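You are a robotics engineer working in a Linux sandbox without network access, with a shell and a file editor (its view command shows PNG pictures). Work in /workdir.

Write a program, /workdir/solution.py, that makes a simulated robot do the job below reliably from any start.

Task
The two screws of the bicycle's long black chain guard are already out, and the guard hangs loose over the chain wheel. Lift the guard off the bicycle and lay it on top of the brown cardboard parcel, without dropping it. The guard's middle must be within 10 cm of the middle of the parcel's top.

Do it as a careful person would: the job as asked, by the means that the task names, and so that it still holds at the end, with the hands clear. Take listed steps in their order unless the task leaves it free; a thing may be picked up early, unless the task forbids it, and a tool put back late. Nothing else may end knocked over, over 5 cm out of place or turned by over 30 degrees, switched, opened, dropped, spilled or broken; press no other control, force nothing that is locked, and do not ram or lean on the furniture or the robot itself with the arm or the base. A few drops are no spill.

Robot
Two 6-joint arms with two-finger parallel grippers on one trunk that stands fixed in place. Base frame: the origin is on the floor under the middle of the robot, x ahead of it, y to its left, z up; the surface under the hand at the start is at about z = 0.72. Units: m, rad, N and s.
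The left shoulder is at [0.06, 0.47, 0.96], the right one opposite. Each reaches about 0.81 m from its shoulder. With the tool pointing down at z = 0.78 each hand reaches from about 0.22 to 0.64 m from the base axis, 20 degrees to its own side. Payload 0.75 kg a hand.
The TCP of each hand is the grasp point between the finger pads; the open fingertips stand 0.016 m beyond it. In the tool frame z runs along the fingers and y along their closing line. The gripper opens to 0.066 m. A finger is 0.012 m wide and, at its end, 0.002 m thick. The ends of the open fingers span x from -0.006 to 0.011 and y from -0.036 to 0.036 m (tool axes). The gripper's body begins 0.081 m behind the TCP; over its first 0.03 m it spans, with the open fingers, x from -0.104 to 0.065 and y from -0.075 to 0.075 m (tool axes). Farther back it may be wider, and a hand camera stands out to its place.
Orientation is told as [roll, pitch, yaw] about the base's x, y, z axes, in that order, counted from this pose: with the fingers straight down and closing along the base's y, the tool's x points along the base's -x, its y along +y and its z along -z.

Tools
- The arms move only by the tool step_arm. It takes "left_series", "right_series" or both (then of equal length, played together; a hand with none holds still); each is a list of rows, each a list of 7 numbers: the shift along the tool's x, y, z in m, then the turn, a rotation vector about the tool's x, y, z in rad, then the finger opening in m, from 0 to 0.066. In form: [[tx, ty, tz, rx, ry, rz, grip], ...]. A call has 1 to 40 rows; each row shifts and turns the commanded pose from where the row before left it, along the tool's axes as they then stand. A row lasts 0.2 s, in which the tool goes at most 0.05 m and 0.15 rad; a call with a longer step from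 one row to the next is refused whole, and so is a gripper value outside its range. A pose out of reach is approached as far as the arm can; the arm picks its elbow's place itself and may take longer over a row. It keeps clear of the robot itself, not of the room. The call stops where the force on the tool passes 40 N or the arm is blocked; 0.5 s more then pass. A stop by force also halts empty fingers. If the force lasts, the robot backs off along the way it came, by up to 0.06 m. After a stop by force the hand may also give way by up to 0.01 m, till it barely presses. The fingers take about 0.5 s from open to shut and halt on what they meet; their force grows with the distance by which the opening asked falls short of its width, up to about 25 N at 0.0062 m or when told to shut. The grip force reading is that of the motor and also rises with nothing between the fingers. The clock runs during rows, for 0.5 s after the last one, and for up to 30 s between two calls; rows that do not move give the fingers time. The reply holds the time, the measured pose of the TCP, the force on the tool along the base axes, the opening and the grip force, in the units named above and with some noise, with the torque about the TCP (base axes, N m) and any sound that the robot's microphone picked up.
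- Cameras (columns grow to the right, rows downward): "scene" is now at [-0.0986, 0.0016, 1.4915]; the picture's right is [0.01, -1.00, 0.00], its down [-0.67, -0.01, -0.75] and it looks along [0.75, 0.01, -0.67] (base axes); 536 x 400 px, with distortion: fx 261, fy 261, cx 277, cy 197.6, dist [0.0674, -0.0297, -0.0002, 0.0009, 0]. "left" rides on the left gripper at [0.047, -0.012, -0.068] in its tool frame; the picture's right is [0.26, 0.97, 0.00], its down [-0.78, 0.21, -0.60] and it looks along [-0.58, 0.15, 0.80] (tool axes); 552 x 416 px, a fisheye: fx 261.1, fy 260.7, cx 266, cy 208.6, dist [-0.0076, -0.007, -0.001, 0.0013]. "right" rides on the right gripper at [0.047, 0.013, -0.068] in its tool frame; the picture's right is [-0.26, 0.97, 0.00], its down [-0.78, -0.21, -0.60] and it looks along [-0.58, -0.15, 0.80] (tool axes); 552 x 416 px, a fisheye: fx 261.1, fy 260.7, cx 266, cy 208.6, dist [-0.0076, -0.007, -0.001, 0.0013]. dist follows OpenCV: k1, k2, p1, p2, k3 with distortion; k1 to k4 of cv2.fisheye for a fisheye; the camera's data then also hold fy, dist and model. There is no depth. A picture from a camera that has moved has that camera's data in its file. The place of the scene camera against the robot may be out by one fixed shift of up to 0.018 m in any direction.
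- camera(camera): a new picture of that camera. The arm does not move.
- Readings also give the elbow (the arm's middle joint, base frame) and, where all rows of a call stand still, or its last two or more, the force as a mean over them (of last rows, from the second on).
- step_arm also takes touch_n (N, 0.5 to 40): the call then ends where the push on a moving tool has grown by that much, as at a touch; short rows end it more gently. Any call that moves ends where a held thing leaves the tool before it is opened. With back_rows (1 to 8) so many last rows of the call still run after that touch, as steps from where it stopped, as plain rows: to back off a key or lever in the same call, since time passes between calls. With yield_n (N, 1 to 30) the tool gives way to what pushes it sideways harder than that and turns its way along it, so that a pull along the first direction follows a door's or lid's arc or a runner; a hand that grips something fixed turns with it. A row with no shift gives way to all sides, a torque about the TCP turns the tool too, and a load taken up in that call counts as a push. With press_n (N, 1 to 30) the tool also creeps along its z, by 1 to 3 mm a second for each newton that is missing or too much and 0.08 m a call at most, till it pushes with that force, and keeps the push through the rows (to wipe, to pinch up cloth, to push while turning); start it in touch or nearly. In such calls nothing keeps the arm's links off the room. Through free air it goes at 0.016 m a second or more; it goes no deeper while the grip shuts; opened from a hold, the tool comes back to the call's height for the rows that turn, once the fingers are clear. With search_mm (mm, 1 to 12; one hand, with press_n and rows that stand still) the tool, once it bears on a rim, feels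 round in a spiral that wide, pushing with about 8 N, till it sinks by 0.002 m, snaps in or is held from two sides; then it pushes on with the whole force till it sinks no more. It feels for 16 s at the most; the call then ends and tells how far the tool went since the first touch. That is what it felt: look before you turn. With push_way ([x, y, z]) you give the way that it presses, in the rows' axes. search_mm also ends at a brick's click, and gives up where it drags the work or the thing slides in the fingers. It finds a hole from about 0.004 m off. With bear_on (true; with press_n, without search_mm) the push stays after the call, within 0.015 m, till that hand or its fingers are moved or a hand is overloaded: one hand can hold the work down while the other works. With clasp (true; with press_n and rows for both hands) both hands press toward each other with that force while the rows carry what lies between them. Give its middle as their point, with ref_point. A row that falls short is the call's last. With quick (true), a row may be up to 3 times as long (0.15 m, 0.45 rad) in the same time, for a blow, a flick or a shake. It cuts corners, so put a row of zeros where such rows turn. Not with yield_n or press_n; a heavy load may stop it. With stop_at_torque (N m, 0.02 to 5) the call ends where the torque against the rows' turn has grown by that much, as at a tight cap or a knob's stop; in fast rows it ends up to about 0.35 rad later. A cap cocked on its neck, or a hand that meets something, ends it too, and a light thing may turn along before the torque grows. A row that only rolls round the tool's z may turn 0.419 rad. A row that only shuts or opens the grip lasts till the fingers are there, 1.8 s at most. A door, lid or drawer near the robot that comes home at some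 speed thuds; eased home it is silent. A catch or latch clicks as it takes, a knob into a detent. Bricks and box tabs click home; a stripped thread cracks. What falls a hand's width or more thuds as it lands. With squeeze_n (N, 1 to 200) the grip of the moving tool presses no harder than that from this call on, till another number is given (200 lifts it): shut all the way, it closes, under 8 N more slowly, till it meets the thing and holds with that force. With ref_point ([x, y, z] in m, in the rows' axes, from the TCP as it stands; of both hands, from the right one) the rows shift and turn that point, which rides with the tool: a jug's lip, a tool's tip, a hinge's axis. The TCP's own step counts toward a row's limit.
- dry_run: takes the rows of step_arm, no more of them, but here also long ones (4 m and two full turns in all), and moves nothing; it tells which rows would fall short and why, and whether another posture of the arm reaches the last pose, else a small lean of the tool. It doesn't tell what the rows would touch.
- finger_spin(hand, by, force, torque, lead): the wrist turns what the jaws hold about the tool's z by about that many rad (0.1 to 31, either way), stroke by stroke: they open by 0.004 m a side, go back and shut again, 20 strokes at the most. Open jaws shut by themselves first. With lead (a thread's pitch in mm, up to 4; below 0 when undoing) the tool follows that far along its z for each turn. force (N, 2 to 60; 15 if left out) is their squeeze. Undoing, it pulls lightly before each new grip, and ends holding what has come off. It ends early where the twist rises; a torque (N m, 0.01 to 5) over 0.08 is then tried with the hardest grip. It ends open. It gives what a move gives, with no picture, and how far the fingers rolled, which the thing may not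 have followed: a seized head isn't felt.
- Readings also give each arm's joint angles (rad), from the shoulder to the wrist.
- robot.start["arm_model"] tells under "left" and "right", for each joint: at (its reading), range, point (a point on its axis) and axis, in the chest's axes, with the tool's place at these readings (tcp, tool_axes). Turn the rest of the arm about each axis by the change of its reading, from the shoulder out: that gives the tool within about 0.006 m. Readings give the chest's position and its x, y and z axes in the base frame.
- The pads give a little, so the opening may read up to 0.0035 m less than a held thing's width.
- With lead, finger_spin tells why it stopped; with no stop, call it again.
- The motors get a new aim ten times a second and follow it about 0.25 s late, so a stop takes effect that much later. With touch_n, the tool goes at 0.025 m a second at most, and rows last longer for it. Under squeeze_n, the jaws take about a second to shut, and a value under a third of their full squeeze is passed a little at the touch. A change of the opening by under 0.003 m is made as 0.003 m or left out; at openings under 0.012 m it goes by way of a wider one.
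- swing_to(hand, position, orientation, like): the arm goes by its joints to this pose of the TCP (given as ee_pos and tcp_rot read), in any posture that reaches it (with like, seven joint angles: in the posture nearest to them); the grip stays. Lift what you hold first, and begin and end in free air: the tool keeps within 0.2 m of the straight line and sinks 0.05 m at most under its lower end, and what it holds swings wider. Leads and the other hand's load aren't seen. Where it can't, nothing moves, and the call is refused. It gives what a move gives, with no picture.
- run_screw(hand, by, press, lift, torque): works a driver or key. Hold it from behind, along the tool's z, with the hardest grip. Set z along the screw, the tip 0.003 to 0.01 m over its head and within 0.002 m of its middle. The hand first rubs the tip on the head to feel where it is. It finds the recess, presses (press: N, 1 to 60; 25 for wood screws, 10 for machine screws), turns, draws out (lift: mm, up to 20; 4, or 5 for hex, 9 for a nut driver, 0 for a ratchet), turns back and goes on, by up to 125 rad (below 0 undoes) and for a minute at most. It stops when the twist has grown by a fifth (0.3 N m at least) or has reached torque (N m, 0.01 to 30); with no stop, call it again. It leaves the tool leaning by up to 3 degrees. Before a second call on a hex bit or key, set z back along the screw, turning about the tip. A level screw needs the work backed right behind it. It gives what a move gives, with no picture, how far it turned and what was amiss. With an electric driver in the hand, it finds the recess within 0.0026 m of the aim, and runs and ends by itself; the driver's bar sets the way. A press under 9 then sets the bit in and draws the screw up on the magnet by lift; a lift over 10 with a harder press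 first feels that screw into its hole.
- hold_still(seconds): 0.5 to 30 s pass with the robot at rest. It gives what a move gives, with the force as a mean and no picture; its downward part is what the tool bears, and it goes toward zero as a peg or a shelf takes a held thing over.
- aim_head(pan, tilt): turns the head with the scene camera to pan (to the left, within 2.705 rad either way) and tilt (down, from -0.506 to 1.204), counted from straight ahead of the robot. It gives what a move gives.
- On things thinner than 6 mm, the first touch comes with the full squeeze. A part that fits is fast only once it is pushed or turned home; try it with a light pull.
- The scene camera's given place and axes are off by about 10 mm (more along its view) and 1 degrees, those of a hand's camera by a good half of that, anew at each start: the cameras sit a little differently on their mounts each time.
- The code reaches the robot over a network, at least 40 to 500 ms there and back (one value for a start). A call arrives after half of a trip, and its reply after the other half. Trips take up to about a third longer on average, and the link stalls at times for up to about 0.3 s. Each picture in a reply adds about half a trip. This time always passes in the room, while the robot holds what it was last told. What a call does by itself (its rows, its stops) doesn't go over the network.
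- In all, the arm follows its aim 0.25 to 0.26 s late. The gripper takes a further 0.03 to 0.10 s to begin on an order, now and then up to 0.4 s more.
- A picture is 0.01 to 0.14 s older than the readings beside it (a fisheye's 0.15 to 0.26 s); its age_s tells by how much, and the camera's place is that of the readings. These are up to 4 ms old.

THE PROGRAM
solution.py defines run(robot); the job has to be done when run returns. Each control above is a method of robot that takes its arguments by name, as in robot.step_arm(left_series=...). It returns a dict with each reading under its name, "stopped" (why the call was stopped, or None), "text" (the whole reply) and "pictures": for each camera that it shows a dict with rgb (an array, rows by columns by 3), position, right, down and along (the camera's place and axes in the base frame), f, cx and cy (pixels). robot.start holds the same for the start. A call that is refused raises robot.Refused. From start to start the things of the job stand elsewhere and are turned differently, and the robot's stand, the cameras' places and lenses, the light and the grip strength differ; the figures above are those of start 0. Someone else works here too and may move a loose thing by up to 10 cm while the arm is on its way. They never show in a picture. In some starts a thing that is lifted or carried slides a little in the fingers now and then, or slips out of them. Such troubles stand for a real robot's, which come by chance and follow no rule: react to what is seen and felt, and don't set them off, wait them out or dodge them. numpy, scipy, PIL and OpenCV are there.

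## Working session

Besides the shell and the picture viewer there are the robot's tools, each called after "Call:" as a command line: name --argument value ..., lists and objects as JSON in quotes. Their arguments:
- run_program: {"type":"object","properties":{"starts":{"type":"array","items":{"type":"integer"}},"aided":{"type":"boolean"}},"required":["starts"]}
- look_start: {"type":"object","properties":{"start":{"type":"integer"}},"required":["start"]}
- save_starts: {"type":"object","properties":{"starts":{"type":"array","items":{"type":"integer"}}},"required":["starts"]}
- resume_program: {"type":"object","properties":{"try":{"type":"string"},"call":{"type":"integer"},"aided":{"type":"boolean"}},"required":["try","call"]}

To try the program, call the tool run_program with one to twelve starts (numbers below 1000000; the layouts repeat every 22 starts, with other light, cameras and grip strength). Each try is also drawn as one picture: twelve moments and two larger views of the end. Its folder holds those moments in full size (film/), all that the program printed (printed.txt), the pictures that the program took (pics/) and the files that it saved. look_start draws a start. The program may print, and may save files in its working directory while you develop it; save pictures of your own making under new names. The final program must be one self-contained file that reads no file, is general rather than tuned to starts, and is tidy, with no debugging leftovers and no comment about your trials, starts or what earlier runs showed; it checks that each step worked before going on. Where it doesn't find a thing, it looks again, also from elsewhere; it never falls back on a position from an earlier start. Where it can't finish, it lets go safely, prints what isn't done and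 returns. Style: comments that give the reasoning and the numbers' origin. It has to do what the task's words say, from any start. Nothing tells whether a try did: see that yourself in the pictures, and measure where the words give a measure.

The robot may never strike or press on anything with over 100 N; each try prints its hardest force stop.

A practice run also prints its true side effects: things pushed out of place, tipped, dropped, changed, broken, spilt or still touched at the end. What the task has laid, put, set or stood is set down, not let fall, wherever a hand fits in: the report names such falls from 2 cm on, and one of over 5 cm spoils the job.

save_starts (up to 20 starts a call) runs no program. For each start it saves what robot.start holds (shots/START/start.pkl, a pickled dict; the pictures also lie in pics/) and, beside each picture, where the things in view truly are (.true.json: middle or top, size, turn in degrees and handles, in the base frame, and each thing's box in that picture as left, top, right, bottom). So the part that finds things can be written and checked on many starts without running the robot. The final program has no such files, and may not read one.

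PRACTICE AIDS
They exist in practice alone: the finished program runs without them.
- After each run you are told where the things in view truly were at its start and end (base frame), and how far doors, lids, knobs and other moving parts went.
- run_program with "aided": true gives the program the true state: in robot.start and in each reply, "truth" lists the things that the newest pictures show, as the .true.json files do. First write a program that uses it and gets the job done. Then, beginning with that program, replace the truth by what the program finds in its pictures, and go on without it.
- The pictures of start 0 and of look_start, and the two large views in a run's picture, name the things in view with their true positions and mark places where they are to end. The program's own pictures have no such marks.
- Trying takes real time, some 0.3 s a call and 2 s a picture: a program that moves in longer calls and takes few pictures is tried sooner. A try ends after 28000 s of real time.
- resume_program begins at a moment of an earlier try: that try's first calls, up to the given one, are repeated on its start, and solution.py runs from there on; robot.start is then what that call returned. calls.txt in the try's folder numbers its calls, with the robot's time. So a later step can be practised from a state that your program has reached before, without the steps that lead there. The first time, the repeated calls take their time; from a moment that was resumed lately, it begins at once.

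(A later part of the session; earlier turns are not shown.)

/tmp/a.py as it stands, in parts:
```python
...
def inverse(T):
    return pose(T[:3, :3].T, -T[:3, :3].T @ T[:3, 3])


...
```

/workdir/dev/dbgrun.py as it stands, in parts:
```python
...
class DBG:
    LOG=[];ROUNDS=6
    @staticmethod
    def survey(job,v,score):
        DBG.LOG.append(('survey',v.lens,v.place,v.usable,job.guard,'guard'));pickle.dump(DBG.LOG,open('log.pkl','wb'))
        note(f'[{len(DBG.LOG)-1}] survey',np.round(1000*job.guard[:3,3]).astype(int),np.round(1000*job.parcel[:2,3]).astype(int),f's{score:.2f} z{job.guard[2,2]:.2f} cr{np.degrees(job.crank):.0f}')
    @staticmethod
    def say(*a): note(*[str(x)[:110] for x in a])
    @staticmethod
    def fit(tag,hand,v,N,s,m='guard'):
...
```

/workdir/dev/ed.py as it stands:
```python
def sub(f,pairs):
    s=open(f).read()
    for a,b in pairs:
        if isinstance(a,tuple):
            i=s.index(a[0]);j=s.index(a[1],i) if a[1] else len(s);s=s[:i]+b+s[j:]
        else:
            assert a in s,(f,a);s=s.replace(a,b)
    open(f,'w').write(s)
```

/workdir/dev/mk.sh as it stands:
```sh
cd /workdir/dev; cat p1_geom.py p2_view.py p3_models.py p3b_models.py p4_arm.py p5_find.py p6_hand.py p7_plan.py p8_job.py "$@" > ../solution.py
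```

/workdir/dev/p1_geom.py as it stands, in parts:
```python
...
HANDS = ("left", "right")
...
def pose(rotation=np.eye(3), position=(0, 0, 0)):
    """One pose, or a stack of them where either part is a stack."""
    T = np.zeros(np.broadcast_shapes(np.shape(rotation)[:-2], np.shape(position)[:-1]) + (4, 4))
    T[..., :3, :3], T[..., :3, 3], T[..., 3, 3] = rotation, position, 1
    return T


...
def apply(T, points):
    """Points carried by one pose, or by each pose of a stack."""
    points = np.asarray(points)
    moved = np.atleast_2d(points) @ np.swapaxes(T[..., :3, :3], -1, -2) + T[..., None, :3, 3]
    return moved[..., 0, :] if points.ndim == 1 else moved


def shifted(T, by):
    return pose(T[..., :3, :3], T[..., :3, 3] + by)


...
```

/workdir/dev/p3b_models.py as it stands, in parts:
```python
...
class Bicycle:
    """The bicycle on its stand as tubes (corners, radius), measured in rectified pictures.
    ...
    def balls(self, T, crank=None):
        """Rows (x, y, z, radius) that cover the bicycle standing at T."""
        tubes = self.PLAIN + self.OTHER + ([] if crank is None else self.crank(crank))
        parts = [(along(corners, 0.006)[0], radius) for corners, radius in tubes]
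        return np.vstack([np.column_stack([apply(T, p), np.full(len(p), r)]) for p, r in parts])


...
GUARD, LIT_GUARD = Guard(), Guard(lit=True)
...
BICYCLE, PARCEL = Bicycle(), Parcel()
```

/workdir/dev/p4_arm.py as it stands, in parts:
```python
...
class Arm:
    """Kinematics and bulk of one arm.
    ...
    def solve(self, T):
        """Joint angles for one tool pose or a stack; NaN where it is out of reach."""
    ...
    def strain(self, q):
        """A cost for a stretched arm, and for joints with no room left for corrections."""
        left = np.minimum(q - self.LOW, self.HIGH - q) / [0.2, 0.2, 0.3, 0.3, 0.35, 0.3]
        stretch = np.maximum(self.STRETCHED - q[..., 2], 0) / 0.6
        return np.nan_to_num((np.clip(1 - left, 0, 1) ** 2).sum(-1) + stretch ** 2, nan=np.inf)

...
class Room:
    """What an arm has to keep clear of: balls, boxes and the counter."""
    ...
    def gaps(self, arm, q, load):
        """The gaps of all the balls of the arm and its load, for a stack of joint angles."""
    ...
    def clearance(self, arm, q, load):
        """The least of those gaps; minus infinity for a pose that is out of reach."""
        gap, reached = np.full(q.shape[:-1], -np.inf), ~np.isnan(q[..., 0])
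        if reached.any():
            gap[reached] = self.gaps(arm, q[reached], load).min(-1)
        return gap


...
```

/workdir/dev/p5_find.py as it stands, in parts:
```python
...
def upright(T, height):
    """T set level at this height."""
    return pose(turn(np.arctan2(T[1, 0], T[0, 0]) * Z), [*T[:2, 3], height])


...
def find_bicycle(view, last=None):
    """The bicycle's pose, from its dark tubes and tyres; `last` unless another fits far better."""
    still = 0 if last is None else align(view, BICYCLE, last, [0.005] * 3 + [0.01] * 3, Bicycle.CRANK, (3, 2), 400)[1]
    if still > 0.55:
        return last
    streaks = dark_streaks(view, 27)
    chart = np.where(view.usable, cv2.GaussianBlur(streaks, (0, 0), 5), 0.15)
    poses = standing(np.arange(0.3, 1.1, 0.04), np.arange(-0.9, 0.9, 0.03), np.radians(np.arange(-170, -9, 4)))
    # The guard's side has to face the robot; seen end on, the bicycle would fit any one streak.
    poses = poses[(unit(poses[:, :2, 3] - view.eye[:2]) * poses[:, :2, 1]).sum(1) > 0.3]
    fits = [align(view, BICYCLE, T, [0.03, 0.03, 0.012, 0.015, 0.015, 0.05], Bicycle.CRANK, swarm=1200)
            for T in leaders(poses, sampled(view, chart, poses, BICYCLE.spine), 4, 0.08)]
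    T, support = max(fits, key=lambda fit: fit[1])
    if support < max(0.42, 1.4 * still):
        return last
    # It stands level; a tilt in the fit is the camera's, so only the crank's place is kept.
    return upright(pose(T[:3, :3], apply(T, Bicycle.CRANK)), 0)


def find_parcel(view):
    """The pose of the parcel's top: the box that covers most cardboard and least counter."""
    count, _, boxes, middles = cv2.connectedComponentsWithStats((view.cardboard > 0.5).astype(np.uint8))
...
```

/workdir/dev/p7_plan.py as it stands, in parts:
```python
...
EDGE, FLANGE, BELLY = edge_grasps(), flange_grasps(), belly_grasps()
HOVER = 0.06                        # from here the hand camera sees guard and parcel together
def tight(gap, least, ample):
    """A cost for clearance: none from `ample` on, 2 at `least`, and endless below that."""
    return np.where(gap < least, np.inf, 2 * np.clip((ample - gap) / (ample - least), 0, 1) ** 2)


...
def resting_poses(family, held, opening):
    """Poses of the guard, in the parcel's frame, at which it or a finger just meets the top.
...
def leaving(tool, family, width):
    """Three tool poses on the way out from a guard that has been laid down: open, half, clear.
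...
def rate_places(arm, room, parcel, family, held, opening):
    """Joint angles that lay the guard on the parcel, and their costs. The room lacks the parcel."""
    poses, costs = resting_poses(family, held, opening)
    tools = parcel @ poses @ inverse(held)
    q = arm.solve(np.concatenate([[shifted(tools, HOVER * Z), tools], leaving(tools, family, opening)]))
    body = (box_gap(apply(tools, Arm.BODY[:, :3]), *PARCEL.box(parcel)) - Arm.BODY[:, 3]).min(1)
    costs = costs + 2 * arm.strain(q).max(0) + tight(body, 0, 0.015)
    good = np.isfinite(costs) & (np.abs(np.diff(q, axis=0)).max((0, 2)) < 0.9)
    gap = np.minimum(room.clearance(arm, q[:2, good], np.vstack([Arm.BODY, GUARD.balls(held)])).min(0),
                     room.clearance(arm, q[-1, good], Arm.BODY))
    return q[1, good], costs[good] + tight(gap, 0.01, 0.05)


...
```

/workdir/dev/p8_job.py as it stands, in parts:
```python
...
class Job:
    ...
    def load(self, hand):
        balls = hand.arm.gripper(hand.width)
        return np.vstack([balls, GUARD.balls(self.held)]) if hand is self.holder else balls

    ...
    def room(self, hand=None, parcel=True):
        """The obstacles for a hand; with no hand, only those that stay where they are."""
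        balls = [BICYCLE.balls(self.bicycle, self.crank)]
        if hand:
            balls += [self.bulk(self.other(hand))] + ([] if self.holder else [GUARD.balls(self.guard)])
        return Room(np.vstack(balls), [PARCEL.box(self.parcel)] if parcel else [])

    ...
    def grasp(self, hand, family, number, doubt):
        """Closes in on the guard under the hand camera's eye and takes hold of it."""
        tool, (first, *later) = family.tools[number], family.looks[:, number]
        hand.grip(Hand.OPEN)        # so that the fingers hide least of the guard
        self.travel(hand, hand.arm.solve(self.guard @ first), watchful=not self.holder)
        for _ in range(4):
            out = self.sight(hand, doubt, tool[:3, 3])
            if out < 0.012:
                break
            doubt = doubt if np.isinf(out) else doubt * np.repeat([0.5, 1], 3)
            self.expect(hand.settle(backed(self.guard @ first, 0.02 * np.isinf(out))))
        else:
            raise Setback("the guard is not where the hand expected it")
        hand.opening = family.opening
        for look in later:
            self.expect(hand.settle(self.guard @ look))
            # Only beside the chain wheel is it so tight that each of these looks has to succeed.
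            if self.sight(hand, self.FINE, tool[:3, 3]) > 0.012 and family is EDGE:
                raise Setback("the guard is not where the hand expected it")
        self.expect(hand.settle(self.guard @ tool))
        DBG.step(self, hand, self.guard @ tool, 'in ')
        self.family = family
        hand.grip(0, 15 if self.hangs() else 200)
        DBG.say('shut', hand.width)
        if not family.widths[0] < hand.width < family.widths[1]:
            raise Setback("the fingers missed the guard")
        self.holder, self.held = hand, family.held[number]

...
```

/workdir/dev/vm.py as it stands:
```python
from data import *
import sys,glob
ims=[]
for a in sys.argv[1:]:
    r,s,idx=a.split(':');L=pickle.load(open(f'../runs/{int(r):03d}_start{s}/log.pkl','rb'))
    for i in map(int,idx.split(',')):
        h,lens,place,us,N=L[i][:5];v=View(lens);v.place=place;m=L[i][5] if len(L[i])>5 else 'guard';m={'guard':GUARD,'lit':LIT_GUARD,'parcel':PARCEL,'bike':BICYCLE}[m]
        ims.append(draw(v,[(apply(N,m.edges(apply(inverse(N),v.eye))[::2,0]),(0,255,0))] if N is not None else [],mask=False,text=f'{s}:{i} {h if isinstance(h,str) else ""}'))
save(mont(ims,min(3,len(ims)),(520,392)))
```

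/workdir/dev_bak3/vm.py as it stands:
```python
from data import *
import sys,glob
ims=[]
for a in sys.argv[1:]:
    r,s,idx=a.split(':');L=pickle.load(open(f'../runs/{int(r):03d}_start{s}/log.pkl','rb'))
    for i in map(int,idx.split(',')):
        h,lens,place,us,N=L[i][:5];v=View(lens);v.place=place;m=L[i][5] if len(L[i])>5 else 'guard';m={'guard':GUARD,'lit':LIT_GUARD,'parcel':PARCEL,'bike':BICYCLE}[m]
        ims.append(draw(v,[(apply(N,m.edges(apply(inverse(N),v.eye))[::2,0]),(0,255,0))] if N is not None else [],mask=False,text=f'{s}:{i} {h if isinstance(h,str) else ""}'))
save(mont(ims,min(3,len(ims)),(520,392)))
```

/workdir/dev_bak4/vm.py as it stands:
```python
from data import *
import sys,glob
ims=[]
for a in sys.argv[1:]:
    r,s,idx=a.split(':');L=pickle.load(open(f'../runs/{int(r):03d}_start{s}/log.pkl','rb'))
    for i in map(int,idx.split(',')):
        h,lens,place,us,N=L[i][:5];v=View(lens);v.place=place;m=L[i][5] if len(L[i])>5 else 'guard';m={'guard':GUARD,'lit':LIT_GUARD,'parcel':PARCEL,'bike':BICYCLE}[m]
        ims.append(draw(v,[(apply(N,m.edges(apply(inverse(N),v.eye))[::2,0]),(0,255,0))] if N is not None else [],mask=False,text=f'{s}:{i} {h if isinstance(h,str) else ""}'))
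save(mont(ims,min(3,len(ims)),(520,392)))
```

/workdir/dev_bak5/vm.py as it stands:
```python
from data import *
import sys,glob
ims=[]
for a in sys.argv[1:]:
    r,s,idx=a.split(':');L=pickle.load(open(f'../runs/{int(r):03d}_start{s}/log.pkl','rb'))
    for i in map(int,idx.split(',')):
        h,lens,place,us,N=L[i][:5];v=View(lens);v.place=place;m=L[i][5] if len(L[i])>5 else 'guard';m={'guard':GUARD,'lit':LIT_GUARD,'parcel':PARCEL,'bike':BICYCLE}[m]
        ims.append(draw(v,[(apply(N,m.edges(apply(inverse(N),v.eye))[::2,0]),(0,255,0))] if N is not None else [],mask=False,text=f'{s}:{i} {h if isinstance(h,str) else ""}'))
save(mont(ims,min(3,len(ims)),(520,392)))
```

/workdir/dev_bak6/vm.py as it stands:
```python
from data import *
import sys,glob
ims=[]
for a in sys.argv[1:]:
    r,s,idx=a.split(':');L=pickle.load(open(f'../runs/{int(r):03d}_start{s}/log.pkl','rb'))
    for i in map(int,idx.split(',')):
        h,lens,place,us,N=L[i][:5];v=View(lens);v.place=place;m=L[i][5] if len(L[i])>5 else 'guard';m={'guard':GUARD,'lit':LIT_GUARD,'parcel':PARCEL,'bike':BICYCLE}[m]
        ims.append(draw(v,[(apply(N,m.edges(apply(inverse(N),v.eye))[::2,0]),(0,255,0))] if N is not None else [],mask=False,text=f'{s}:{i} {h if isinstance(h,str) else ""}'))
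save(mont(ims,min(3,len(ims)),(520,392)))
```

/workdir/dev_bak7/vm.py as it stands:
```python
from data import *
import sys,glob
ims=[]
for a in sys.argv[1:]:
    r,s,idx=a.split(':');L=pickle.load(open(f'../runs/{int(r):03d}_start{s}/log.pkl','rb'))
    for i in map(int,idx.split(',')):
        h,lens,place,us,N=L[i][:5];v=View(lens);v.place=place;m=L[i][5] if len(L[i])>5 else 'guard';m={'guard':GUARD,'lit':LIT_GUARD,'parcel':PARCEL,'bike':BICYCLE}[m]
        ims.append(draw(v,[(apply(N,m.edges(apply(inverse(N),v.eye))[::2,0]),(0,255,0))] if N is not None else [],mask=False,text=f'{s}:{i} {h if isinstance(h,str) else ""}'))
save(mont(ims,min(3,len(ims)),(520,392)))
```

```bash
cd /workdir/dev; cat data.py | head -30; cat > t8.py <<'E'
from data import *
import sys
F=[EDGE,FLANGE,BELLY,None]
for run,call in (('111_start800',34),('111_start800',44),('111_start822',None),('111_start844',None)):
    S=[s for s in pickle.load(open(f'../runs/{run}/snaps.pkl','rb')) if s['tag']=='lay' and call in (None,s['call'])][0]
    j=S['job'];arm=Arm(HANDS[S['holder']]);fam=F[S['family']];held=j['held'];parcel=j['parcel'];room=Room(BICYCLE.balls(j['bicycle'],j['crank']))
    poses,costs=resting_poses(fam,held,.003);tools=parcel@poses@inverse(held)
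    q=arm.solve(np.concatenate([[shifted(tools,HOVER*Z),tools],leaving(tools,fam,.003)]))
    ok=~np.isnan(q[...,0]);print(run,np.round(j['bicycle'][:2,3],3),np.round(parcel[:2,3],3),np.round(inverse(held)[:3,2],2),len(poses),ok.sum(1),ok.all(0).sum())
    g=ok.all(0);load=np.vstack([Arm.BODY,GUARD.balls(held)])
    c=room.clearance(arm,q[:2,g],load);c2=room.clearance(arm,q[-1,g],Arm.BODY);m=np.minimum(c.min(0),c2);o=np.argsort(-m)[:6]
    for i in o:
        gs=room.gaps(arm,q[:2,g][:,i],load);print('  ',np.round(1000*poses[g][i][:2,3]),round(np.degrees(np.arctan2(poses[g][i][1,0],poses[g][i][0,0]))),np.round(1000*c[:,i]),round(1000*c2[i]),gs.argmin(1),len(load),np.round(arm.strain(q[:,g][:,i]).max(),1))
E
OMP_NUM_THREADS=1 python3 t8.py
```

```text
from dbg import *
globals().update(load('p1_geom.py','p2_view.py','p3_models.py','p3b_models.py','p4_arm.py','p5_find.py','p6_hand.py','p7_plan.py'))
from fing import mount
MOUNT={h:mount(h) for h in HANDS}
def gpose(tilt=106,yaw=-92,exz=.418,c=(.605,.323,1.022)):
    ex=np.r_[np.sqrt(1-exz**2)*np.array([np.cos(np.radians(yaw)),np.sin(np.radians(yaw))]),exz]
    h=unit(np.cross(ex,[0,0,1]));u=np.cross(h,ex);s=np.cos(np.radians(tilt))/u[2];ez=h*np.sqrt(1-s*s)+u*s
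    return pose(np.c_[ex,np.cross(ez,ex),ez],c)
def calib(start,h):
    v=View(pickle.load(open(f'../shots/{start}/start.pkl','rb'))['pictures'][h]);v.place=MOUNT[h]
    T,s=align(v,Fingers(.066),np.eye(4),[.005,.004,.005,.006,.006,.006],v.eye,swarm=800);return inverse(T)@MOUNT[h]
def handview(p,h,M,w=.066):
    v=View(p);tool=v.place@inverse(MOUNT[h]);v.place=tool@M;v.tool=tool
    for P in Fingers(w).hulls(): v.hide(apply(tool,P),5)
    return v
def pics(run): return [(c,p) for r in pickle.load(open(f'../runs/{run}/log.pkl','rb')) for c,p in r['pictures'].items()]
def runpic(run,name):
    import json,glob
    d=glob.glob(f'../runs/{run}*/pics')[0];j=json.load(open(f'{d}/{name}.json'));j['rgb']=cv2.imread(f'{d}/{name}.png')[...,::-1]
    if 'fx' in j: j['f']=j['fx']
    return j
111_start800 [ 0.487 -0.47 ] [ 0.586 -0.209] [-0.4  -0.03  0.92] 786 [330 363 363 352 338] 327
   [20. 20.] 120 [19.  8.] 41 [11 48] 84 0.1
   [-60.   0.] 156 [ 6. 19.] 8 [7 0] 84 0.0
   [-40.  20.] 168 [ 6. 22.] 4 [7 7] 84 0.0
   [40. 20.] 120 [ 4. 11.] 47 [13 13] 84 0.2
   [40. 20.] 144 [3. 6.] 15 [84 46] 84 0.0
   [ 0. 20.] 120 [12.  0.] 35 [47 48] 84 0.0
111_start800 [ 0.487 -0.47 ] [ 0.584 -0.207] [-0.39 -0.03  0.92] 786 [332 366 366 355 339] 330
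   [20. 20.] 120 [18.  8.] 42 [11 48] 84 0.1
   [40. 20.] 144 [6. 6.] 17 [84 46] 84 0.0
   [40. 20.] 120 [ 4. 11.] 49 [13 13] 84 0.3
   [-20.  20.] 132 [ 2. 14.] 19 [ 7 12] 84 0.0
   [ 0. 20.] 120 [12. -0.] 37 [47 48] 84 0.0
   [20. 20.] 144 [-0.  3.] 13 [84 46] 84 0.0
111_start822 [ 0.478 -0.469] [ 0.567 -0.237] [-0.41  0.    0.91] 786 [389 424 424 411 390] 384
   [40. 40.] 180 [19. 22.] 40 [28 26] 84 0.0
   [60.  0.] 168 [19. 35.] 32 [29 27] 84 0.0
   [40. 40.] -168 [22. 32.] 19 [27  7] 84 0.0
   [40. 20.] 180 [18. 35.] 22 [28 26] 84 0.0
   [40.  0.] 168 [16. 22.] 24 [29 27] 84 0.0
   [20.  0.] 168 [15. 16.] 17 [29 27] 84 0.0
111_start844 [ 0.479 -0.46 ] [ 0.587 -0.221] [-0.59 -0.    0.81] 786 [329 350 350 345 334] 325
   [-40.   0.] 144 [22. 28.] 31 [11 50] 84 0.6
   [-60.   0.] 144 [20. 22.] 26 [4 4] 84 0.6
   [ 0. 20.] 132 [19. 22.] 61 [12 48] 84 0.3
   [-20.  20.] 156 [18. 19.] 19 [ 7 48] 84 0.2
   [20. 20.] 156 [18. 19.] 31 [49 47] 84 0.2
   [-40.  20.] 144 [16. 17.] 50 [11 11] 84 0.9
```

```bash
cd /workdir/dev; cat > /tmp/e.py <<'E'
from ed import sub
sub('p5_find.py',[("""    if support < max(0.42, 1.4 * still):
        return last
    # It stands level; a tilt in the fit is the camera's, so only the crank's place is kept.
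    return upright(pose(T[:3, :3], apply(T, Bicycle.CRANK)), 0)
""","""    # It stands level; a tilt in the fit is the camera's, so only the crank's place is kept.
    T, hubs = upright(pose(T[:3, :3], apply(T, Bicycle.CRANK)), 0), [Bicycle.REAR, Bicycle.FRONT]
    # Two fits of a bicycle that has not moved put its hubs up to 3 cm apart.
    moved = last is None or np.linalg.norm(apply(T, hubs) - apply(last, hubs), axis=1).max() > 0.03
    return T if moved and support > max(0.42, 1.4 * still) else last
"""),('''`last` unless another fits far better."""''','''`last` unless it has clearly moved."""''')])
sub('p7_plan.py',[("costs[good] + tight(gap, 0.01, 0.05)","costs[good] + 2 * tight(gap, -0.005, 0.045)")])
sub('p8_job.py',[("watchful=not self.holder)","watchful=not self.holder and len(self.tried) < 4)")])
E
PYTHONPATH=. python3 /tmp/e.py; sed -i 's/ROUNDS=6/ROUNDS=8/' dbgrun.py; sh mk.sh dbgrun.py
```

```text
(no output)
```

Call:
run_program --starts '[843,800,712,865,866,863,877,861]'

```text
start 843: the program ran to its end; ended at 182 s after 79 calls; force stops 0; side effects: none; picture: runs/113_start843/film.png
truly, at the start (base frame, m): chain guard middle [0.624, 0.162, 1.022], turned -47.0 degrees; parcel middle [0.685, -0.166, 0.795], turned -137.0 degrees; bicycle stand middle [0.411, 0.453, 0.887], turned to -0.0 degrees (shut 0.0, open 72.0); brown rag middle [0.467, 0.345, 0.735], its own corners [[0.486, 0.395, 0.721], [0.418, 0.438, 0.72], [0.439, 0.34, 0.721], [0.545, 0.351, 0.722]], 25% lying open; short screw middle [0.585, 0.376, 0.724], turned -15.0 degrees; stand catch middle [0.317, 0.432, 1.092], turned to -0.0 degrees (shut 0.0, open 90.0); pliers handle middle [0.637, 0.335, 0.729], turned to -0.0 degrees (shut -13.0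, open 22.0); combination pliers middle [0.651, 0.36, 0.728], turned -45.0 degrees; rear sprocket middle [0.366, 0.433, 1.112], turned to -2.3 degrees (shut 0.0, open 360.0); rear wheel middle [0.399, 0.466, 1.112], turned to 0.0 degrees (shut 0.0, open 360.0); right pedal middle [0.552, 0.102, 0.942], turned to 0.0 degrees (shut 0.0, open 360.0)
truly, at the end (base frame, m): chain guard middle [0.652, -0.153, 0.885], turned 134.0 degrees; parcel middle [0.685, -0.166, 0.795], turned -137.0 degrees; rear sprocket middle [0.366, 0.432, 1.112], turned to -3.4 degrees (shut 0.0, open 360.0); rear wheel middle [0.399, 0.466, 1.112], turned to 0.0 degrees (shut 0.0, open 360.0); rear guard bracket middle [0.539, 0.238, 1.11], turned to -0.0 degrees (shut 0.0, open 0.0); bicycle stand middle [0.411, 0.453, 0.887], turned to -0.0 degrees (shut 0.0, open 72.0); rear brake stirrup middle [0.649, 0.213, 1.053], slid to -0.0 (shut 0.0, open 0.004); right pedal middle [0.553, 0.101, 0.941], turned to 0.0 degrees (shut 0.0, open 360.0)
truly, parts that move: bicycle stand turns from 0 (shut) to 72 (open) degrees: -0 at the start, -0 to -0 on the way, -0 at the end; stand catch turns from 0 (shut) to 90 (open) degrees: -0 at the start, -0 to -0 on the way, -0 at the end; pliers handle turns from -13 (shut) to 22 (open) degrees: -0 at the start, -0 to -0 on the way, -0 at the end; rear sprocket turns from 0 (shut) to 360 (open) degrees: -2.3 at the start, -3.5 to -2.3 on the way, -3.4 at the end; rear wheel turns from 0 (shut) to 360 (open) degrees: 0 at the start, 0 to 0 on the way, 0 at the end; right pedal turns from 0 (shut) to 360 (open) degrees: 0 at the start, 0 to 0 on the way, 0 at the end; rear guard bracket turns from 0 (shut) to 0 (open) degrees: 0 at the start, 0 to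 0 on the way, -0 at the end; rear brake stirrup slides from 0 (shut) to 4 (open) mm: -0 at the start, -0 to -0 on the way, -0 at the end
The guard lies on the parcel.

start 800: the program ran to its end; ended at 107 s after 53 calls; force stops 0; side effects: none; picture: runs/113_start800/film.png
truly, at the start (base frame, m): chain guard middle [0.452, -0.411, 0.905], turned -146.0 degrees; parcel middle [0.578, -0.226, 0.795], turned -111.0 degrees; front guard bracket middle [0.395, -0.534, 1.087], turned to -0.0 degrees (shut 0.0, open 0.0); long brake rod middle [0.357, -0.616, 1.269], slid to -0.0 (shut -0.001, open 0.005); pedal crank middle [0.493, -0.494, 1.058], turned to -54.6 degrees (shut 0.0, open 360.0); right pedal middle [0.387, -0.407, 0.88], turned to 56.1 degrees (shut 0.0, open 360.0); rear brake stirrup middle [0.603, -0.399, 1.053], slid to -0.0 (shut 0.0, open 0.004); left pedal middle [0.617, -0.599, 1.236], turned to 0.4 degrees (shut 0.0, open 360.0); upper bell crank middle [0.259, -0.715, 1.423], turned to -0.0 degrees (shut -3.0, open 15.0); rear guard bracket middle [0.628, -0.289, 1.11], turned to -0.0 degrees (shut 0.0, open 0.0); front brake stirrup middle [0.171, -0.8, 1.406], slid to -0.0 (shut 0.0, open 0.004); bicycle middle [0.663, -0.343, 1.34], turned -135.0 degrees
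truly, at the end (base frame, m): chain guard middle [0.579, -0.184, 0.885], turned -171.0 degrees; parcel middle [0.578, -0.226, 0.795], turned -111.0 degrees; front guard bracket middle [0.395, -0.534, 1.087], turned to -0.0 degrees (shut 0.0, open 0.0); long brake rod middle [0.357, -0.616, 1.269], slid to -0.0 (shut -0.001, open 0.005); pedal crank middle [0.493, -0.494, 1.058], turned to -54.4 degrees (shut 0.0, open 360.0); right pedal middle [0.388, -0.407, 0.881], turned to 56.1 degrees (shut 0.0, open 360.0); rear brake stirrup middle [0.603, -0.399, 1.053], slid to -0.0 (shut 0.0, open 0.004); left pedal middle [0.617, -0.6, 1.236], turned to 0.4 degrees (shut 0.0, open 360.0); bicycle middle [0.663, -0.343, 1.34], turned -135.0 degrees
truly, parts that move: front guard bracket turns from 0 (shut) to 0 (open) degrees: -0 at the start, -0 to -0 on the way, -0 at the end; long brake rod slides from -1 (shut) to 5 (open) mm: -0 at the start, -0 to -0 on the way, -0 at the end; pedal crank turns from 0 (shut) to 360 (open) degrees: -54.6 at the start, -54.6 to -54.4 on the way, -54.4 at the end; right pedal turns from 0 (shut) to 360 (open) degrees: 56.1 at the start, 56.1 to 56.1 on the way, 56.1 at the end; rear brake stirrup slides from 0 (shut) to 4 (open) mm: -0 at the start, -0 to -0 on the way, -0 at the end; left pedal turns from 0 (shut) to 360 (open) degrees: 0.4 at the start, 0.4 to 0.4 on the way, 0.4 at the end; upper bell crank turns from -3 (shut) to 15 (open) degrees: -0 at the start, -0 to -0 on the way, -0 at the end; rear guard bracket turns from 0 (shut) to 0 (open) degrees: -0 at the start, -0 to -0 on the way, -0 at the end
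The guard lies on the parcel.

start 712: the program ran to its end; ended at 105 s after 51 calls; force stops 0; side effects: none; picture: runs/113_start712/film.png
truly, at the start (base frame, m): chain guard middle [0.452, -0.411, 0.905], turned -146.0 degrees; parcel middle [0.578, -0.226, 0.795], turned -111.0 degrees; front guard bracket middle [0.395, -0.534, 1.087], turned to -0.0 degrees (shut 0.0, open 0.0); long brake rod middle [0.357, -0.616, 1.269], slid to -0.0 (shut -0.001, open 0.005); pedal crank middle [0.493, -0.494, 1.058], turned to -54.6 degrees (shut 0.0, open 360.0); right pedal middle [0.387, -0.407, 0.88], turned to 56.1 degrees (shut 0.0, open 360.0); rear brake stirrup middle [0.603, -0.399, 1.053], slid to -0.0 (shut 0.0, open 0.004); left pedal middle [0.617, -0.599, 1.236], turned to 0.4 degrees (shut 0.0, open 360.0); rear guard bracket middle [0.628, -0.289, 1.11], turned to -0.0 degrees (shut 0.0, open 0.0); bicycle middle [0.663, -0.343, 1.34], turned -135.0 degrees
truly, at the end (base frame, m): chain guard middle [0.572, -0.147, 0.885], turned -131.0 degrees; parcel middle [0.578, -0.226, 0.795], turned -111.0 degrees; long brake rod middle [0.358, -0.617, 1.269], slid to -0.0 (shut -0.001, open 0.005); front guard bracket middle [0.396, -0.535, 1.087], turned to -0.0 degrees (shut 0.0, open 0.0); pedal crank middle [0.494, -0.495, 1.058], turned to -54.6 degrees (shut 0.0, open 360.0); upper bell crank middle [0.261, -0.716, 1.423], turned to -0.0 degrees (shut -3.0, open 15.0); right pedal middle [0.388, -0.408, 0.881], turned to 56.0 degrees (shut 0.0, open 360.0); front brake stirrup middle [0.173, -0.802, 1.406], slid to -0.0 (shut 0.0, open 0.004); left pedal middle [0.619, -0.6, 1.235], turned to 0.4 degrees (shut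 0.0, open 360.0); rear brake stirrup middle [0.604, -0.4, 1.053], slid to -0.0 (shut 0.0, open 0.004); rear guard bracket middle [0.629, -0.29, 1.11], turned to -0.0 degrees (shut 0.0, open 0.0); handlebar middle [0.266, -0.763, 1.536], turned to -42.0 degrees (shut -62.0, open 62.0)
truly, parts that move: front guard bracket turns from 0 (shut) to 0 (open) degrees: -0 at the start, -0 to -0 on the way, -0 at the end; long brake rod slides from -1 (shut) to 5 (open) mm: -0 at the start, -0 to -0 on the way, -0 at the end; pedal crank turns from 0 (shut) to 360 (open) degrees: -54.6 at the start, -54.6 to -54.6 on the way, -54.6 at the end; right pedal turns from 0 (shut) to 360 (open) degrees: 56.1 at the start, 56 to 56.1 on the way, 56 at the end; rear brake stirrup slides from 0 (shut) to 4 (open) mm: -0 at the start, -0 to -0 on the way, -0 at the end; left pedal turns from 0 (shut) to 360 (open) degrees: 0.4 at the start, 0.4 to 0.4 on the way, 0.4 at the end; rear guard bracket turns from 0 (shut) to 0 (open) degrees: -0 at the start, -0 to -0 on the way, -0 at the end; pliers handle turns from -13 (shut) to 22 (open) degrees: -0 at the start, -0 to -0 on the way, -0 at the end
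The guard lies on the parcel.

start 865: the program ran to its end; ended at 195 s after 84 calls; force stops 1, the hardest at 40 N; side effects: none; picture: runs/113_start865/film.png
truly, at the start (base frame, m): chain guard middle [0.624, 0.162, 1.022], turned -47.0 degrees; parcel middle [0.685, -0.166, 0.795], turned -137.0 degrees; bicycle stand middle [0.411, 0.453, 0.887], turned to -0.0 degrees (shut 0.0, open 72.0); brown rag middle [0.467, 0.345, 0.735], its own corners [[0.486, 0.395, 0.721], [0.418, 0.438, 0.72], [0.439, 0.34, 0.721], [0.545, 0.351, 0.722]], 25% lying open; short screw middle [0.585, 0.376, 0.724], turned -15.0 degrees; stand catch middle [0.317, 0.432, 1.092], turned to -0.0 degrees (shut 0.0, open 90.0); pliers handle middle [0.637, 0.335, 0.729], turned to -0.0 degrees (shut -13.0, open 22.0); combination pliers middle [0.651, 0.36, 0.728], turned -45.0 degrees; rear sprocket middle [0.366, 0.433, 1.112], turned to -2.3 degrees (shut 0.0, open 360.0); rear wheel middle [0.399, 0.466, 1.112], turned to 0.0 degrees (shut 0.0, open 360.0); right pedal middle [0.552, 0.102, 0.942], turned to 0.0 degrees (shut 0.0, open 360.0)
truly, at the end (base frame, m): chain guard middle [0.65, -0.144, 0.885], turned 134.0 degrees; parcel middle [0.685, -0.166, 0.795], turned -137.0 degrees; stand catch middle [0.317, 0.433, 1.092], turned to -0.0 degrees (shut 0.0, open 90.0); rear sprocket middle [0.366, 0.433, 1.113], turned to -3.4 degrees (shut 0.0, open 360.0); rear wheel middle [0.399, 0.466, 1.112], turned to 0.0 degrees (shut 0.0, open 360.0); rear guard bracket middle [0.539, 0.238, 1.11], turned to -0.0 degrees (shut 0.0, open 0.0); bicycle stand middle [0.411, 0.453, 0.887], turned to -0.0 degrees (shut 0.0, open 72.0); rear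 brake stirrup middle [0.649, 0.213, 1.053], slid to -0.0 (shut 0.0, open 0.004); right pedal middle [0.553, 0.101, 0.941], turned to 0.0 degrees (shut 0.0, open 360.0)
truly, parts that move: bicycle stand turns from 0 (shut) to 72 (open) degrees: -0 at the start, -0 to -0 on the way, -0 at the end; stand catch turns from 0 (shut) to 90 (open) degrees: -0 at the start, -0 to -0 on the way, -0 at the end; pliers handle turns from -13 (shut) to 22 (open) degrees: -0 at the start, -0 to -0 on the way, -0 at the end; rear sprocket turns from 0 (shut) to 360 (open) degrees: -2.3 at the start, -3.4 to -2.3 on the way, -3.4 at the end; rear wheel turns from 0 (shut) to 360 (open) degrees: 0 at the start, 0 to 0 on the way, 0 at the end; right pedal turns from 0 (shut) to 360 (open) degrees: 0 at the start, 0 to 0 on the way, 0 at the end; rear guard bracket turns from 0 (shut) to 0 (open) degrees: 0 at the start, 0 to 0 on the way, -0 at the end; rear brake stirrup slides from 0 (shut) to 4 (open) mm: -0 at the start, -0 to -0 on the way, -0 at the end
The guard lies on the parcel.

start 866: the program ran to its end; ended at 93 s after 43 calls; force stops 0; side effects: none; picture: runs/113_start866/film.png
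truly, at the start (base frame, m): chain guard middle [0.452, -0.411, 0.905], turned -146.0 degrees; parcel middle [0.578, -0.226, 0.795], turned -111.0 degrees; front guard bracket middle [0.395, -0.534, 1.087], turned to -0.0 degrees (shut 0.0, open 0.0); long brake rod middle [0.357, -0.616, 1.269], slid to -0.0 (shut -0.001, open 0.005); pedal crank middle [0.493, -0.494, 1.058], turned to -54.6 degrees (shut 0.0, open 360.0); right pedal middle [0.387, -0.407, 0.88], turned to 56.1 degrees (shut 0.0, open 360.0); rear brake stirrup middle [0.603, -0.399, 1.053], slid to -0.0 (shut 0.0, open 0.004); left pedal middle [0.617, -0.599, 1.236], turned to 0.4 degrees (shut 0.0, open 360.0); upper bell crank middle [0.259, -0.715, 1.423], turned to -0.0 degrees (shut -3.0, open 15.0); rear guard bracket middle [0.628, -0.289, 1.11], turned to -0.0 degrees (shut 0.0, open 0.0); bicycle middle [0.663, -0.343, 1.34], turned -135.0 degrees
truly, at the end (base frame, m): chain guard middle [0.565, -0.19, 0.885], turned -131.0 degrees; parcel middle [0.578, -0.226, 0.795], turned -111.0 degrees; long brake rod middle [0.357, -0.616, 1.269], slid to -0.0 (shut -0.001, open 0.005); front guard bracket middle [0.395, -0.534, 1.087], turned to -0.0 degrees (shut 0.0, open 0.0); pedal crank middle [0.493, -0.494, 1.058], turned to -54.5 degrees (shut 0.0, open 360.0); upper bell crank middle [0.259, -0.715, 1.423], turned to -0.0 degrees (shut -3.0, open 15.0); right pedal middle [0.387, -0.407, 0.881], turned to 25.3 degrees (shut 0.0, open 360.0); left pedal middle [0.617, -0.599, 1.236], turned to 0.4 degrees (shut 0.0, open 360.0); rear brake stirrup middle [0.603, -0.399, 1.053], slid to -0.0 (shut 0.0, open 0.004); rear guard bracket middle [0.628, -0.289, 1.11], turned to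 -0.0 degrees (shut 0.0, open 0.0); handlebar middle [0.264, -0.761, 1.536], turned to -42.0 degrees (shut -62.0, open 62.0)
truly, parts that move: front guard bracket turns from 0 (shut) to 0 (open) degrees: -0 at the start, -0 to -0 on the way, -0 at the end; long brake rod slides from -1 (shut) to 5 (open) mm: -0 at the start, -0 to -0 on the way, -0 at the end; pedal crank turns from 0 (shut) to 360 (open) degrees: -54.6 at the start, -54.6 to -54.5 on the way, -54.5 at the end; right pedal turns from 0 (shut) to 360 (open) degrees: 56.1 at the start, 25.3 to 56.3 on the way, 25.3 at the end; rear brake stirrup slides from 0 (shut) to 4 (open) mm: -0 at the start, -0 to -0 on the way, -0 at the end; left pedal turns from 0 (shut) to 360 (open) degrees: 0.4 at the start, 0.4 to 0.4 on the way, 0.4 at the end; upper bell crank turns from -3 (shut) to 15 (open) degrees: -0 at the start, -0 to -0 on the way, -0 at the end; rear guard bracket turns from 0 (shut) to 0 (open) degrees: -0 at the start, -0 to -0 on the way, -0 at the end
The guard lies on the parcel.

start 863: the program ran to its end; ended at 135 s after 62 calls; force stops 2, the hardest at 40 N; side effects: none; picture: runs/113_start863/film.png
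truly, at the start (base frame, m): chain guard middle [0.657, -0.129, 1.022], turned -137.0 degrees; parcel middle [0.402, -0.173, 0.795], turned -128.0 degrees; long brake rod middle [0.462, -0.371, 1.269], slid to -0.0 (shut -0.001, open 0.005); front brake stirrup middle [0.276, -0.556, 1.407], slid to -0.0 (shut 0.0, open 0.004); front wheel middle [0.142, -0.667, 1.063], turned to -0.6 degrees (shut 0.0, open 360.0); upper bell crank middle [0.364, -0.47, 1.423], turned to -0.0 degrees (shut -3.0, open 15.0); left pedal middle [0.618, -0.459, 1.174], turned to 0.0 degrees (shut 0.0, open 360.0); pedal crank middle [0.598, -0.249, 1.058], turned to -1.0 degrees (shut 0.0, open 360.0); handlebar middle [0.37, -0.516, 1.536], turned to -41.6 degrees (shut -62.0, open 62.0); upper brake rod middle [0.383, -0.467, 1.595], slid to -0.0 (shut -0.001, open 0.005)
truly, at the end (base frame, m): chain guard middle [0.41, -0.161, 0.885], turned -49.0 degrees; parcel middle [0.402, -0.173, 0.795], turned -129.0 degrees; long brake rod middle [0.462, -0.37, 1.269], slid to -0.0 (shut -0.001, open 0.005); front guard bracket middle [0.5, -0.288, 1.087], turned to 0.0 degrees (shut 0.0, open 0.0); lower bell crank middle [0.545, -0.285, 1.101], turned to -0.0 degrees (shut -1.0, open 5.0); front brake stirrup middle [0.276, -0.556, 1.406], slid to -0.0 (shut 0.0, open 0.004); front wheel middle [0.142, -0.666, 1.062], turned to -0.6 degrees (shut 0.0, open 360.0); pedal crank middle [0.598, -0.249, 1.058], turned to -18.4 degrees (shut 0.0, open 360.0); left pedal middle [0.646, -0.43, 1.209], turned to 0.0 degrees (shut 0.0, open 360.0); handlebar middle [0.369, -0.516, 1.536], turned to -41.8 degrees (shut -62.0, open 62.0)
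truly, parts that move: long brake rod slides from -1 (shut) to 5 (open) mm: -0 at the start, -0 to -0 on the way, -0 at the end; front brake stirrup slides from 0 (shut) to 4 (open) mm: -0 at the start, -0 to -0 on the way, -0 at the end; front wheel turns from 0 (shut) to 360 (open) degrees: -0.6 at the start, -0.6 to -0.6 on the way, -0.6 at the end; upper bell crank turns from -3 (shut) to 15 (open) degrees: -0 at the start, -0 to -0 on the way, -0 at the end; left pedal turns from 0 (shut) to 360 (open) degrees: 0 at the start, 0 to 0 on the way, 0 at the end; pedal crank turns from 0 (shut) to 360 (open) degrees: -1 at the start, -18.4 to -1 on the way, -18.4 at the end; handlebar turns from -62 (shut) to 62 (open) degrees: -41.6 at the start, -41.8 to -41.6 on the way, -41.8 at the end; upper brake rod slides from -1 (shut) to 5 (open) mm: -0 at the start, -0 to -0 on the way, -0 at the end
The guard lies on the parcel.

start 877: the program ran to its end; ended at 157 s after 80 calls; force stops 4, the hardest at 40 N; side effects: none; picture: runs/113_start877/film.png
truly, at the start (base frame, m): chain guard middle [0.605, 0.073, 1.022], turned -92.0 degrees; parcel middle [0.477, -0.249, 0.795], turned -102.0 degrees; stand catch middle [0.58, 0.481, 1.092], turned to -0.0 degrees (shut 0.0, open 90.0); rear sprocket middle [0.615, 0.447, 1.112], turned to -2.3 degrees (shut 0.0, open 360.0); rear wheel middle [0.662, 0.447, 1.112], turned to 0.0 degrees (shut 0.0, open 360.0); front wheel middle [0.622, -0.671, 1.063], turned to -0.6 degrees (shut 0.0, open 360.0); rear guard bracket middle [0.599, 0.187, 1.11], turned to 0.0 degrees (shut 0.0, open 0.0); front brake stirrup middle [0.639, -0.498, 1.407], slid to -0.0 (shut 0.0, open 0.004);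 long brake rod middle [0.639, -0.235, 1.269], slid to -0.0 (shut -0.001, open 0.005); upper bell crank middle [0.64, -0.375, 1.423], turned to -0.0 degrees (shut -3.0, open 15.0)
truly, at the end (base frame, m): chain guard middle [0.476, -0.237, 0.885], turned 27.0 degrees; parcel middle [0.477, -0.249, 0.795], turned -102.0 degrees; rear wheel middle [0.662, 0.447, 1.112], turned to 0.0 degrees (shut 0.0, open 360.0); front wheel middle [0.622, -0.671, 1.063], turned to -0.6 degrees (shut 0.0, open 360.0); front brake stirrup middle [0.639, -0.498, 1.407], slid to -0.0 (shut 0.0, open 0.004); rear guard bracket middle [0.6, 0.187, 1.11], turned to -0.0 degrees (shut 0.0, open 0.0); long brake rod middle [0.639, -0.235, 1.269], slid to -0.0 (shut -0.001, open 0.005); upper bell crank middle [0.641, -0.375, 1.423], turned to -0.0 degrees (shut -3.0, open 15.0)
truly, parts that move: stand catch turns from 0 (shut) to 90 (open) degrees: -0 at the start, -0 to -0 on the way, -0 at the end; rear sprocket turns from 0 (shut) to 360 (open) degrees: -2.3 at the start, -4.1 to -2.3 on the way, -4.1 at the end; rear wheel turns from 0 (shut) to 360 (open) degrees: 0 at the start, 0 to 0 on the way, 0 at the end; front wheel turns from 0 (shut) to 360 (open) degrees: -0.6 at the start, -0.6 to -0.6 on the way, -0.6 at the end; rear guard bracket turns from 0 (shut) to 0 (open) degrees: 0 at the start, 0 to 0 on the way, -0 at the end; front brake stirrup slides from 0 (shut) to 4 (open) mm: -0 at the start, -0 to -0 on the way, -0 at the end; long brake rod slides from -1 (shut) to 5 (open) mm: -0 at the start, -0 to -0 on the way, -0 at the end; upper bell crank turns from -3 (shut) to 15 (open) degrees: -0 at the start, -0 to -0 on the way, -0 at the end
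The guard lies on the parcel.

start 861: the program ran to its end; ended at 152 s after 78 calls; force stops 1, the hardest at 40 N; side effects: none; picture: runs/113_start861/film.png
truly, at the start (base frame, m): chain guard middle [0.705, 0.223, 1.022], turned -92.0 degrees; parcel middle [0.534, -0.097, 0.795], turned 102.0 degrees; stand catch middle [0.68, 0.631, 1.092], turned to -0.0 degrees (shut 0.0, open 90.0); rear guard bracket middle [0.699, 0.337, 1.11], turned to 0.0 degrees (shut 0.0, open 0.0); front wheel middle [0.722, -0.521, 1.063], turned to -0.6 degrees (shut 0.0, open 360.0); rear sprocket middle [0.715, 0.597, 1.112], turned to -2.3 degrees (shut 0.0, open 360.0); right pedal middle [0.612, 0.232, 0.942], turned to 0.0 degrees (shut 0.0, open 360.0)
truly, at the end (base frame, m): chain guard middle [0.543, -0.116, 0.885], turned 107.0 degrees; parcel middle [0.534, -0.097, 0.795], turned 102.0 degrees; stand catch middle [0.68, 0.631, 1.092], turned to -0.0 degrees (shut 0.0, open 90.0); rear guard bracket middle [0.7, 0.337, 1.11], turned to -0.0 degrees (shut 0.0, open 0.0); front wheel middle [0.722, -0.521, 1.062], turned to -0.6 degrees (shut 0.0, open 360.0); rear sprocket middle [0.715, 0.597, 1.113], turned to -7.0 degrees (shut 0.0, open 360.0)
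truly, parts that move: stand catch turns from 0 (shut) to 90 (open) degrees: -0 at the start, -0 to -0 on the way, -0 at the end; rear guard bracket turns from 0 (shut) to 0 (open) degrees: 0 at the start, 0 to 0 on the way, -0 at the end; front wheel turns from 0 (shut) to 360 (open) degrees: -0.6 at the start, -0.6 to -0.6 on the way, -0.6 at the end; rear sprocket turns from 0 (shut) to 360 (open) degrees: -2.3 at the start, -7 to -2.3 on the way, -7 at the end; right pedal turns from 0 (shut) to 360 (open) degrees: 0 at the start, 0 to 0 on the way, 0 at the end; rear brake stirrup slides from 0 (shut) to 4 (open) mm: -0 at the start, -0 to -0 on the way, -0 at the end; rear wheel turns from 0 (shut) to 360 (open) degrees: 0 at the start, 0 to 0 on the way, 0 at the end; pedal crank turns from 0 (shut) to 360 (open) degrees: -1 at the start, -2.9 to -1 on the way, -2.9 at the end
The guard lies on the parcel.
```

```bash
cd /workdir/runs; for s in 712 866 800; do cut -c1-130 113_start$s/dbg.txt; done; cd ../dev; python3 vm.py 113:712:0,2,3,6,8,10
```

```text
[0] survey [ 493 -464  892] [ 605 -238] s1.55 z-0.99 cr134
pick right F 111 [3.8 3.5 4.  3.9 3.  3.6]
[1] see 0.95 152,31,-66
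[2] see 0.82 146,96,-90
[3] see 0.97 105,54,-44
 in [-1  0  1] [0 0 0] w34
shut 0.0029
#23 lay
[4] hold 0.62 82,55,-7 z-59,-0,81
[5] parcel 1.00 [ 0.577 -0.196  0.87 ] tilt0
cost 1.9
place c1.9 at[ 0 20 15] roll180 yaw156
[6] parcel 1.00 [ 0.584 -0.179  0.87 ] tilt0
[7] hold 0.61 82,55,-7 z-59,-0,81
place c1.8 at[20 20 15] roll180 yaw156
 [1 0 2] [ 1 -1  0] w3
 [ 1 -1  1] [0 0 0] w34
 [1 0 4] [0 0 0] w34
[8] left 1.00 114,58,-44
gap 0.029
 [0 0 0] [0 0 0] w34
[9] survey [ 555 -105  898] [ 570 -176] s1.56 z-1.00 cr140
[0] survey [ 482 -420  893] [ 599 -218] s1.53 z-1.00 cr143
pick right F 111 [3.  6.2 4.  5.6 3.9 4.5]
[1] see 0.96 138,67,-75
[2] see 0.65 154,97,-97
[3] see 0.86 104,53,-33
 in [1 0 2] [0 0 0] w34
shut 0.0027
#21 lay
[4] hold 0.96 78,55,-5 z-57,0,82
[5] parcel 1.00 [ 0.583 -0.204  0.87 ] tilt0
cost 2.1
place c2.1 at[ 0 20 15] roll180 yaw156
[6] parcel 1.00 [ 0.583 -0.204  0.87 ] tilt0
[7] hold 0.99 77,55,-5 z-58,1,82
place c2.1 at[ 0 20 15] roll180 yaw156
 [2 0 1] [0 0 0] w3
 [1 1 5] [0 0 0] w34
 [0 0 7] [0 0 0] w34
[8] left 0.95 110,59,-45
gap 0.029
 [0 0 0] [0 0 0] w34
[9] survey [ 569 -173  890] [ 582 -204] s1.44 z-1.00 cr143
[0] survey [ 479 -425  896] [ 596 -226] s1.55 z-1.00 cr140
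pick right F 76 [4.  2.9 3.3 3.9 3.3 3.1]
[1] see 0.60 91,76,-105
[2] see 0.84 86,91,-91
[3] see 0.86 89,99,-112
[4] see 0.87 61,57,-49
 in [2 0 0] [0 0 0] w34
shut 0.0027
#25 lay
[5] hold 0.98 43,53,-12 z-41,-3,91
[6] parcel 1.00 [ 0.59  -0.204  0.87 ] tilt0
cost 4.1
place c4.1 at[20 20 15] roll180 yaw120
[7] parcel 1.00 [ 0.585 -0.206  0.87 ] tilt0
[8] hold 0.92 42,53,-11 z-40,-3,92
place c3.7 at[20 20 15] roll180 yaw120
way m0.033 7/8/10 -> -10/14/60 sp-30
 [1 1 6] [ 1 -1  0] w3
 [0 0 1] [0 0 1] w34
 [0 0 2] [0 0 0] w34
[9] left 0.60 62,51,-50
gap 0.026
 [0 0 0] [0 0 0] w34
[10] survey [ 576 -161  893] [ 586 -212] s1.46 z-1.00 cr140Traceback (most recent call last):
  File "/workdir/dev/vm.py", line 7, in <module>
    h,lens,place,us,N=L[i][:5];v=View(lens);v.place=place;m=L[i][5] if len(L[i])>5 else 'guard';m={'guard':GUARD,'lit':LIT_GUARD,'parcel':PARCEL,'bike':BICYCLE}[m]
                      ~^^^
IndexError: list index out of range
```

View /workdir/pics/a.jpg

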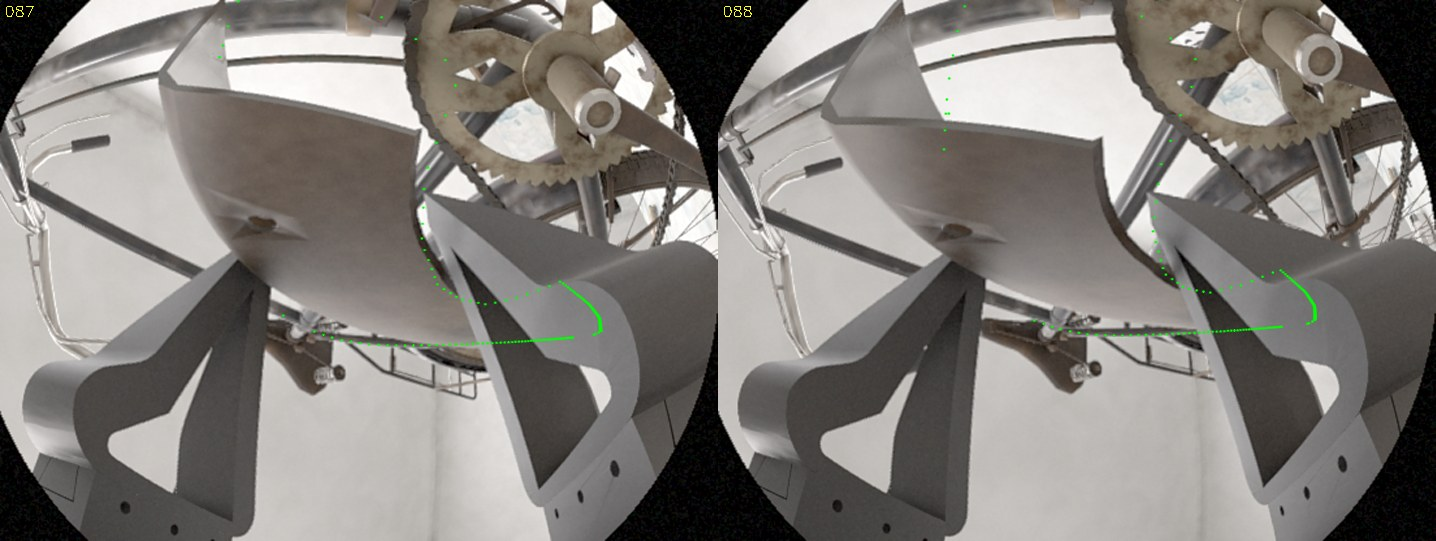

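```bash
cd /workdir/dev; python3 vm.py 113:712:0,1,3,5,6,9
```

```text
(no output)
```

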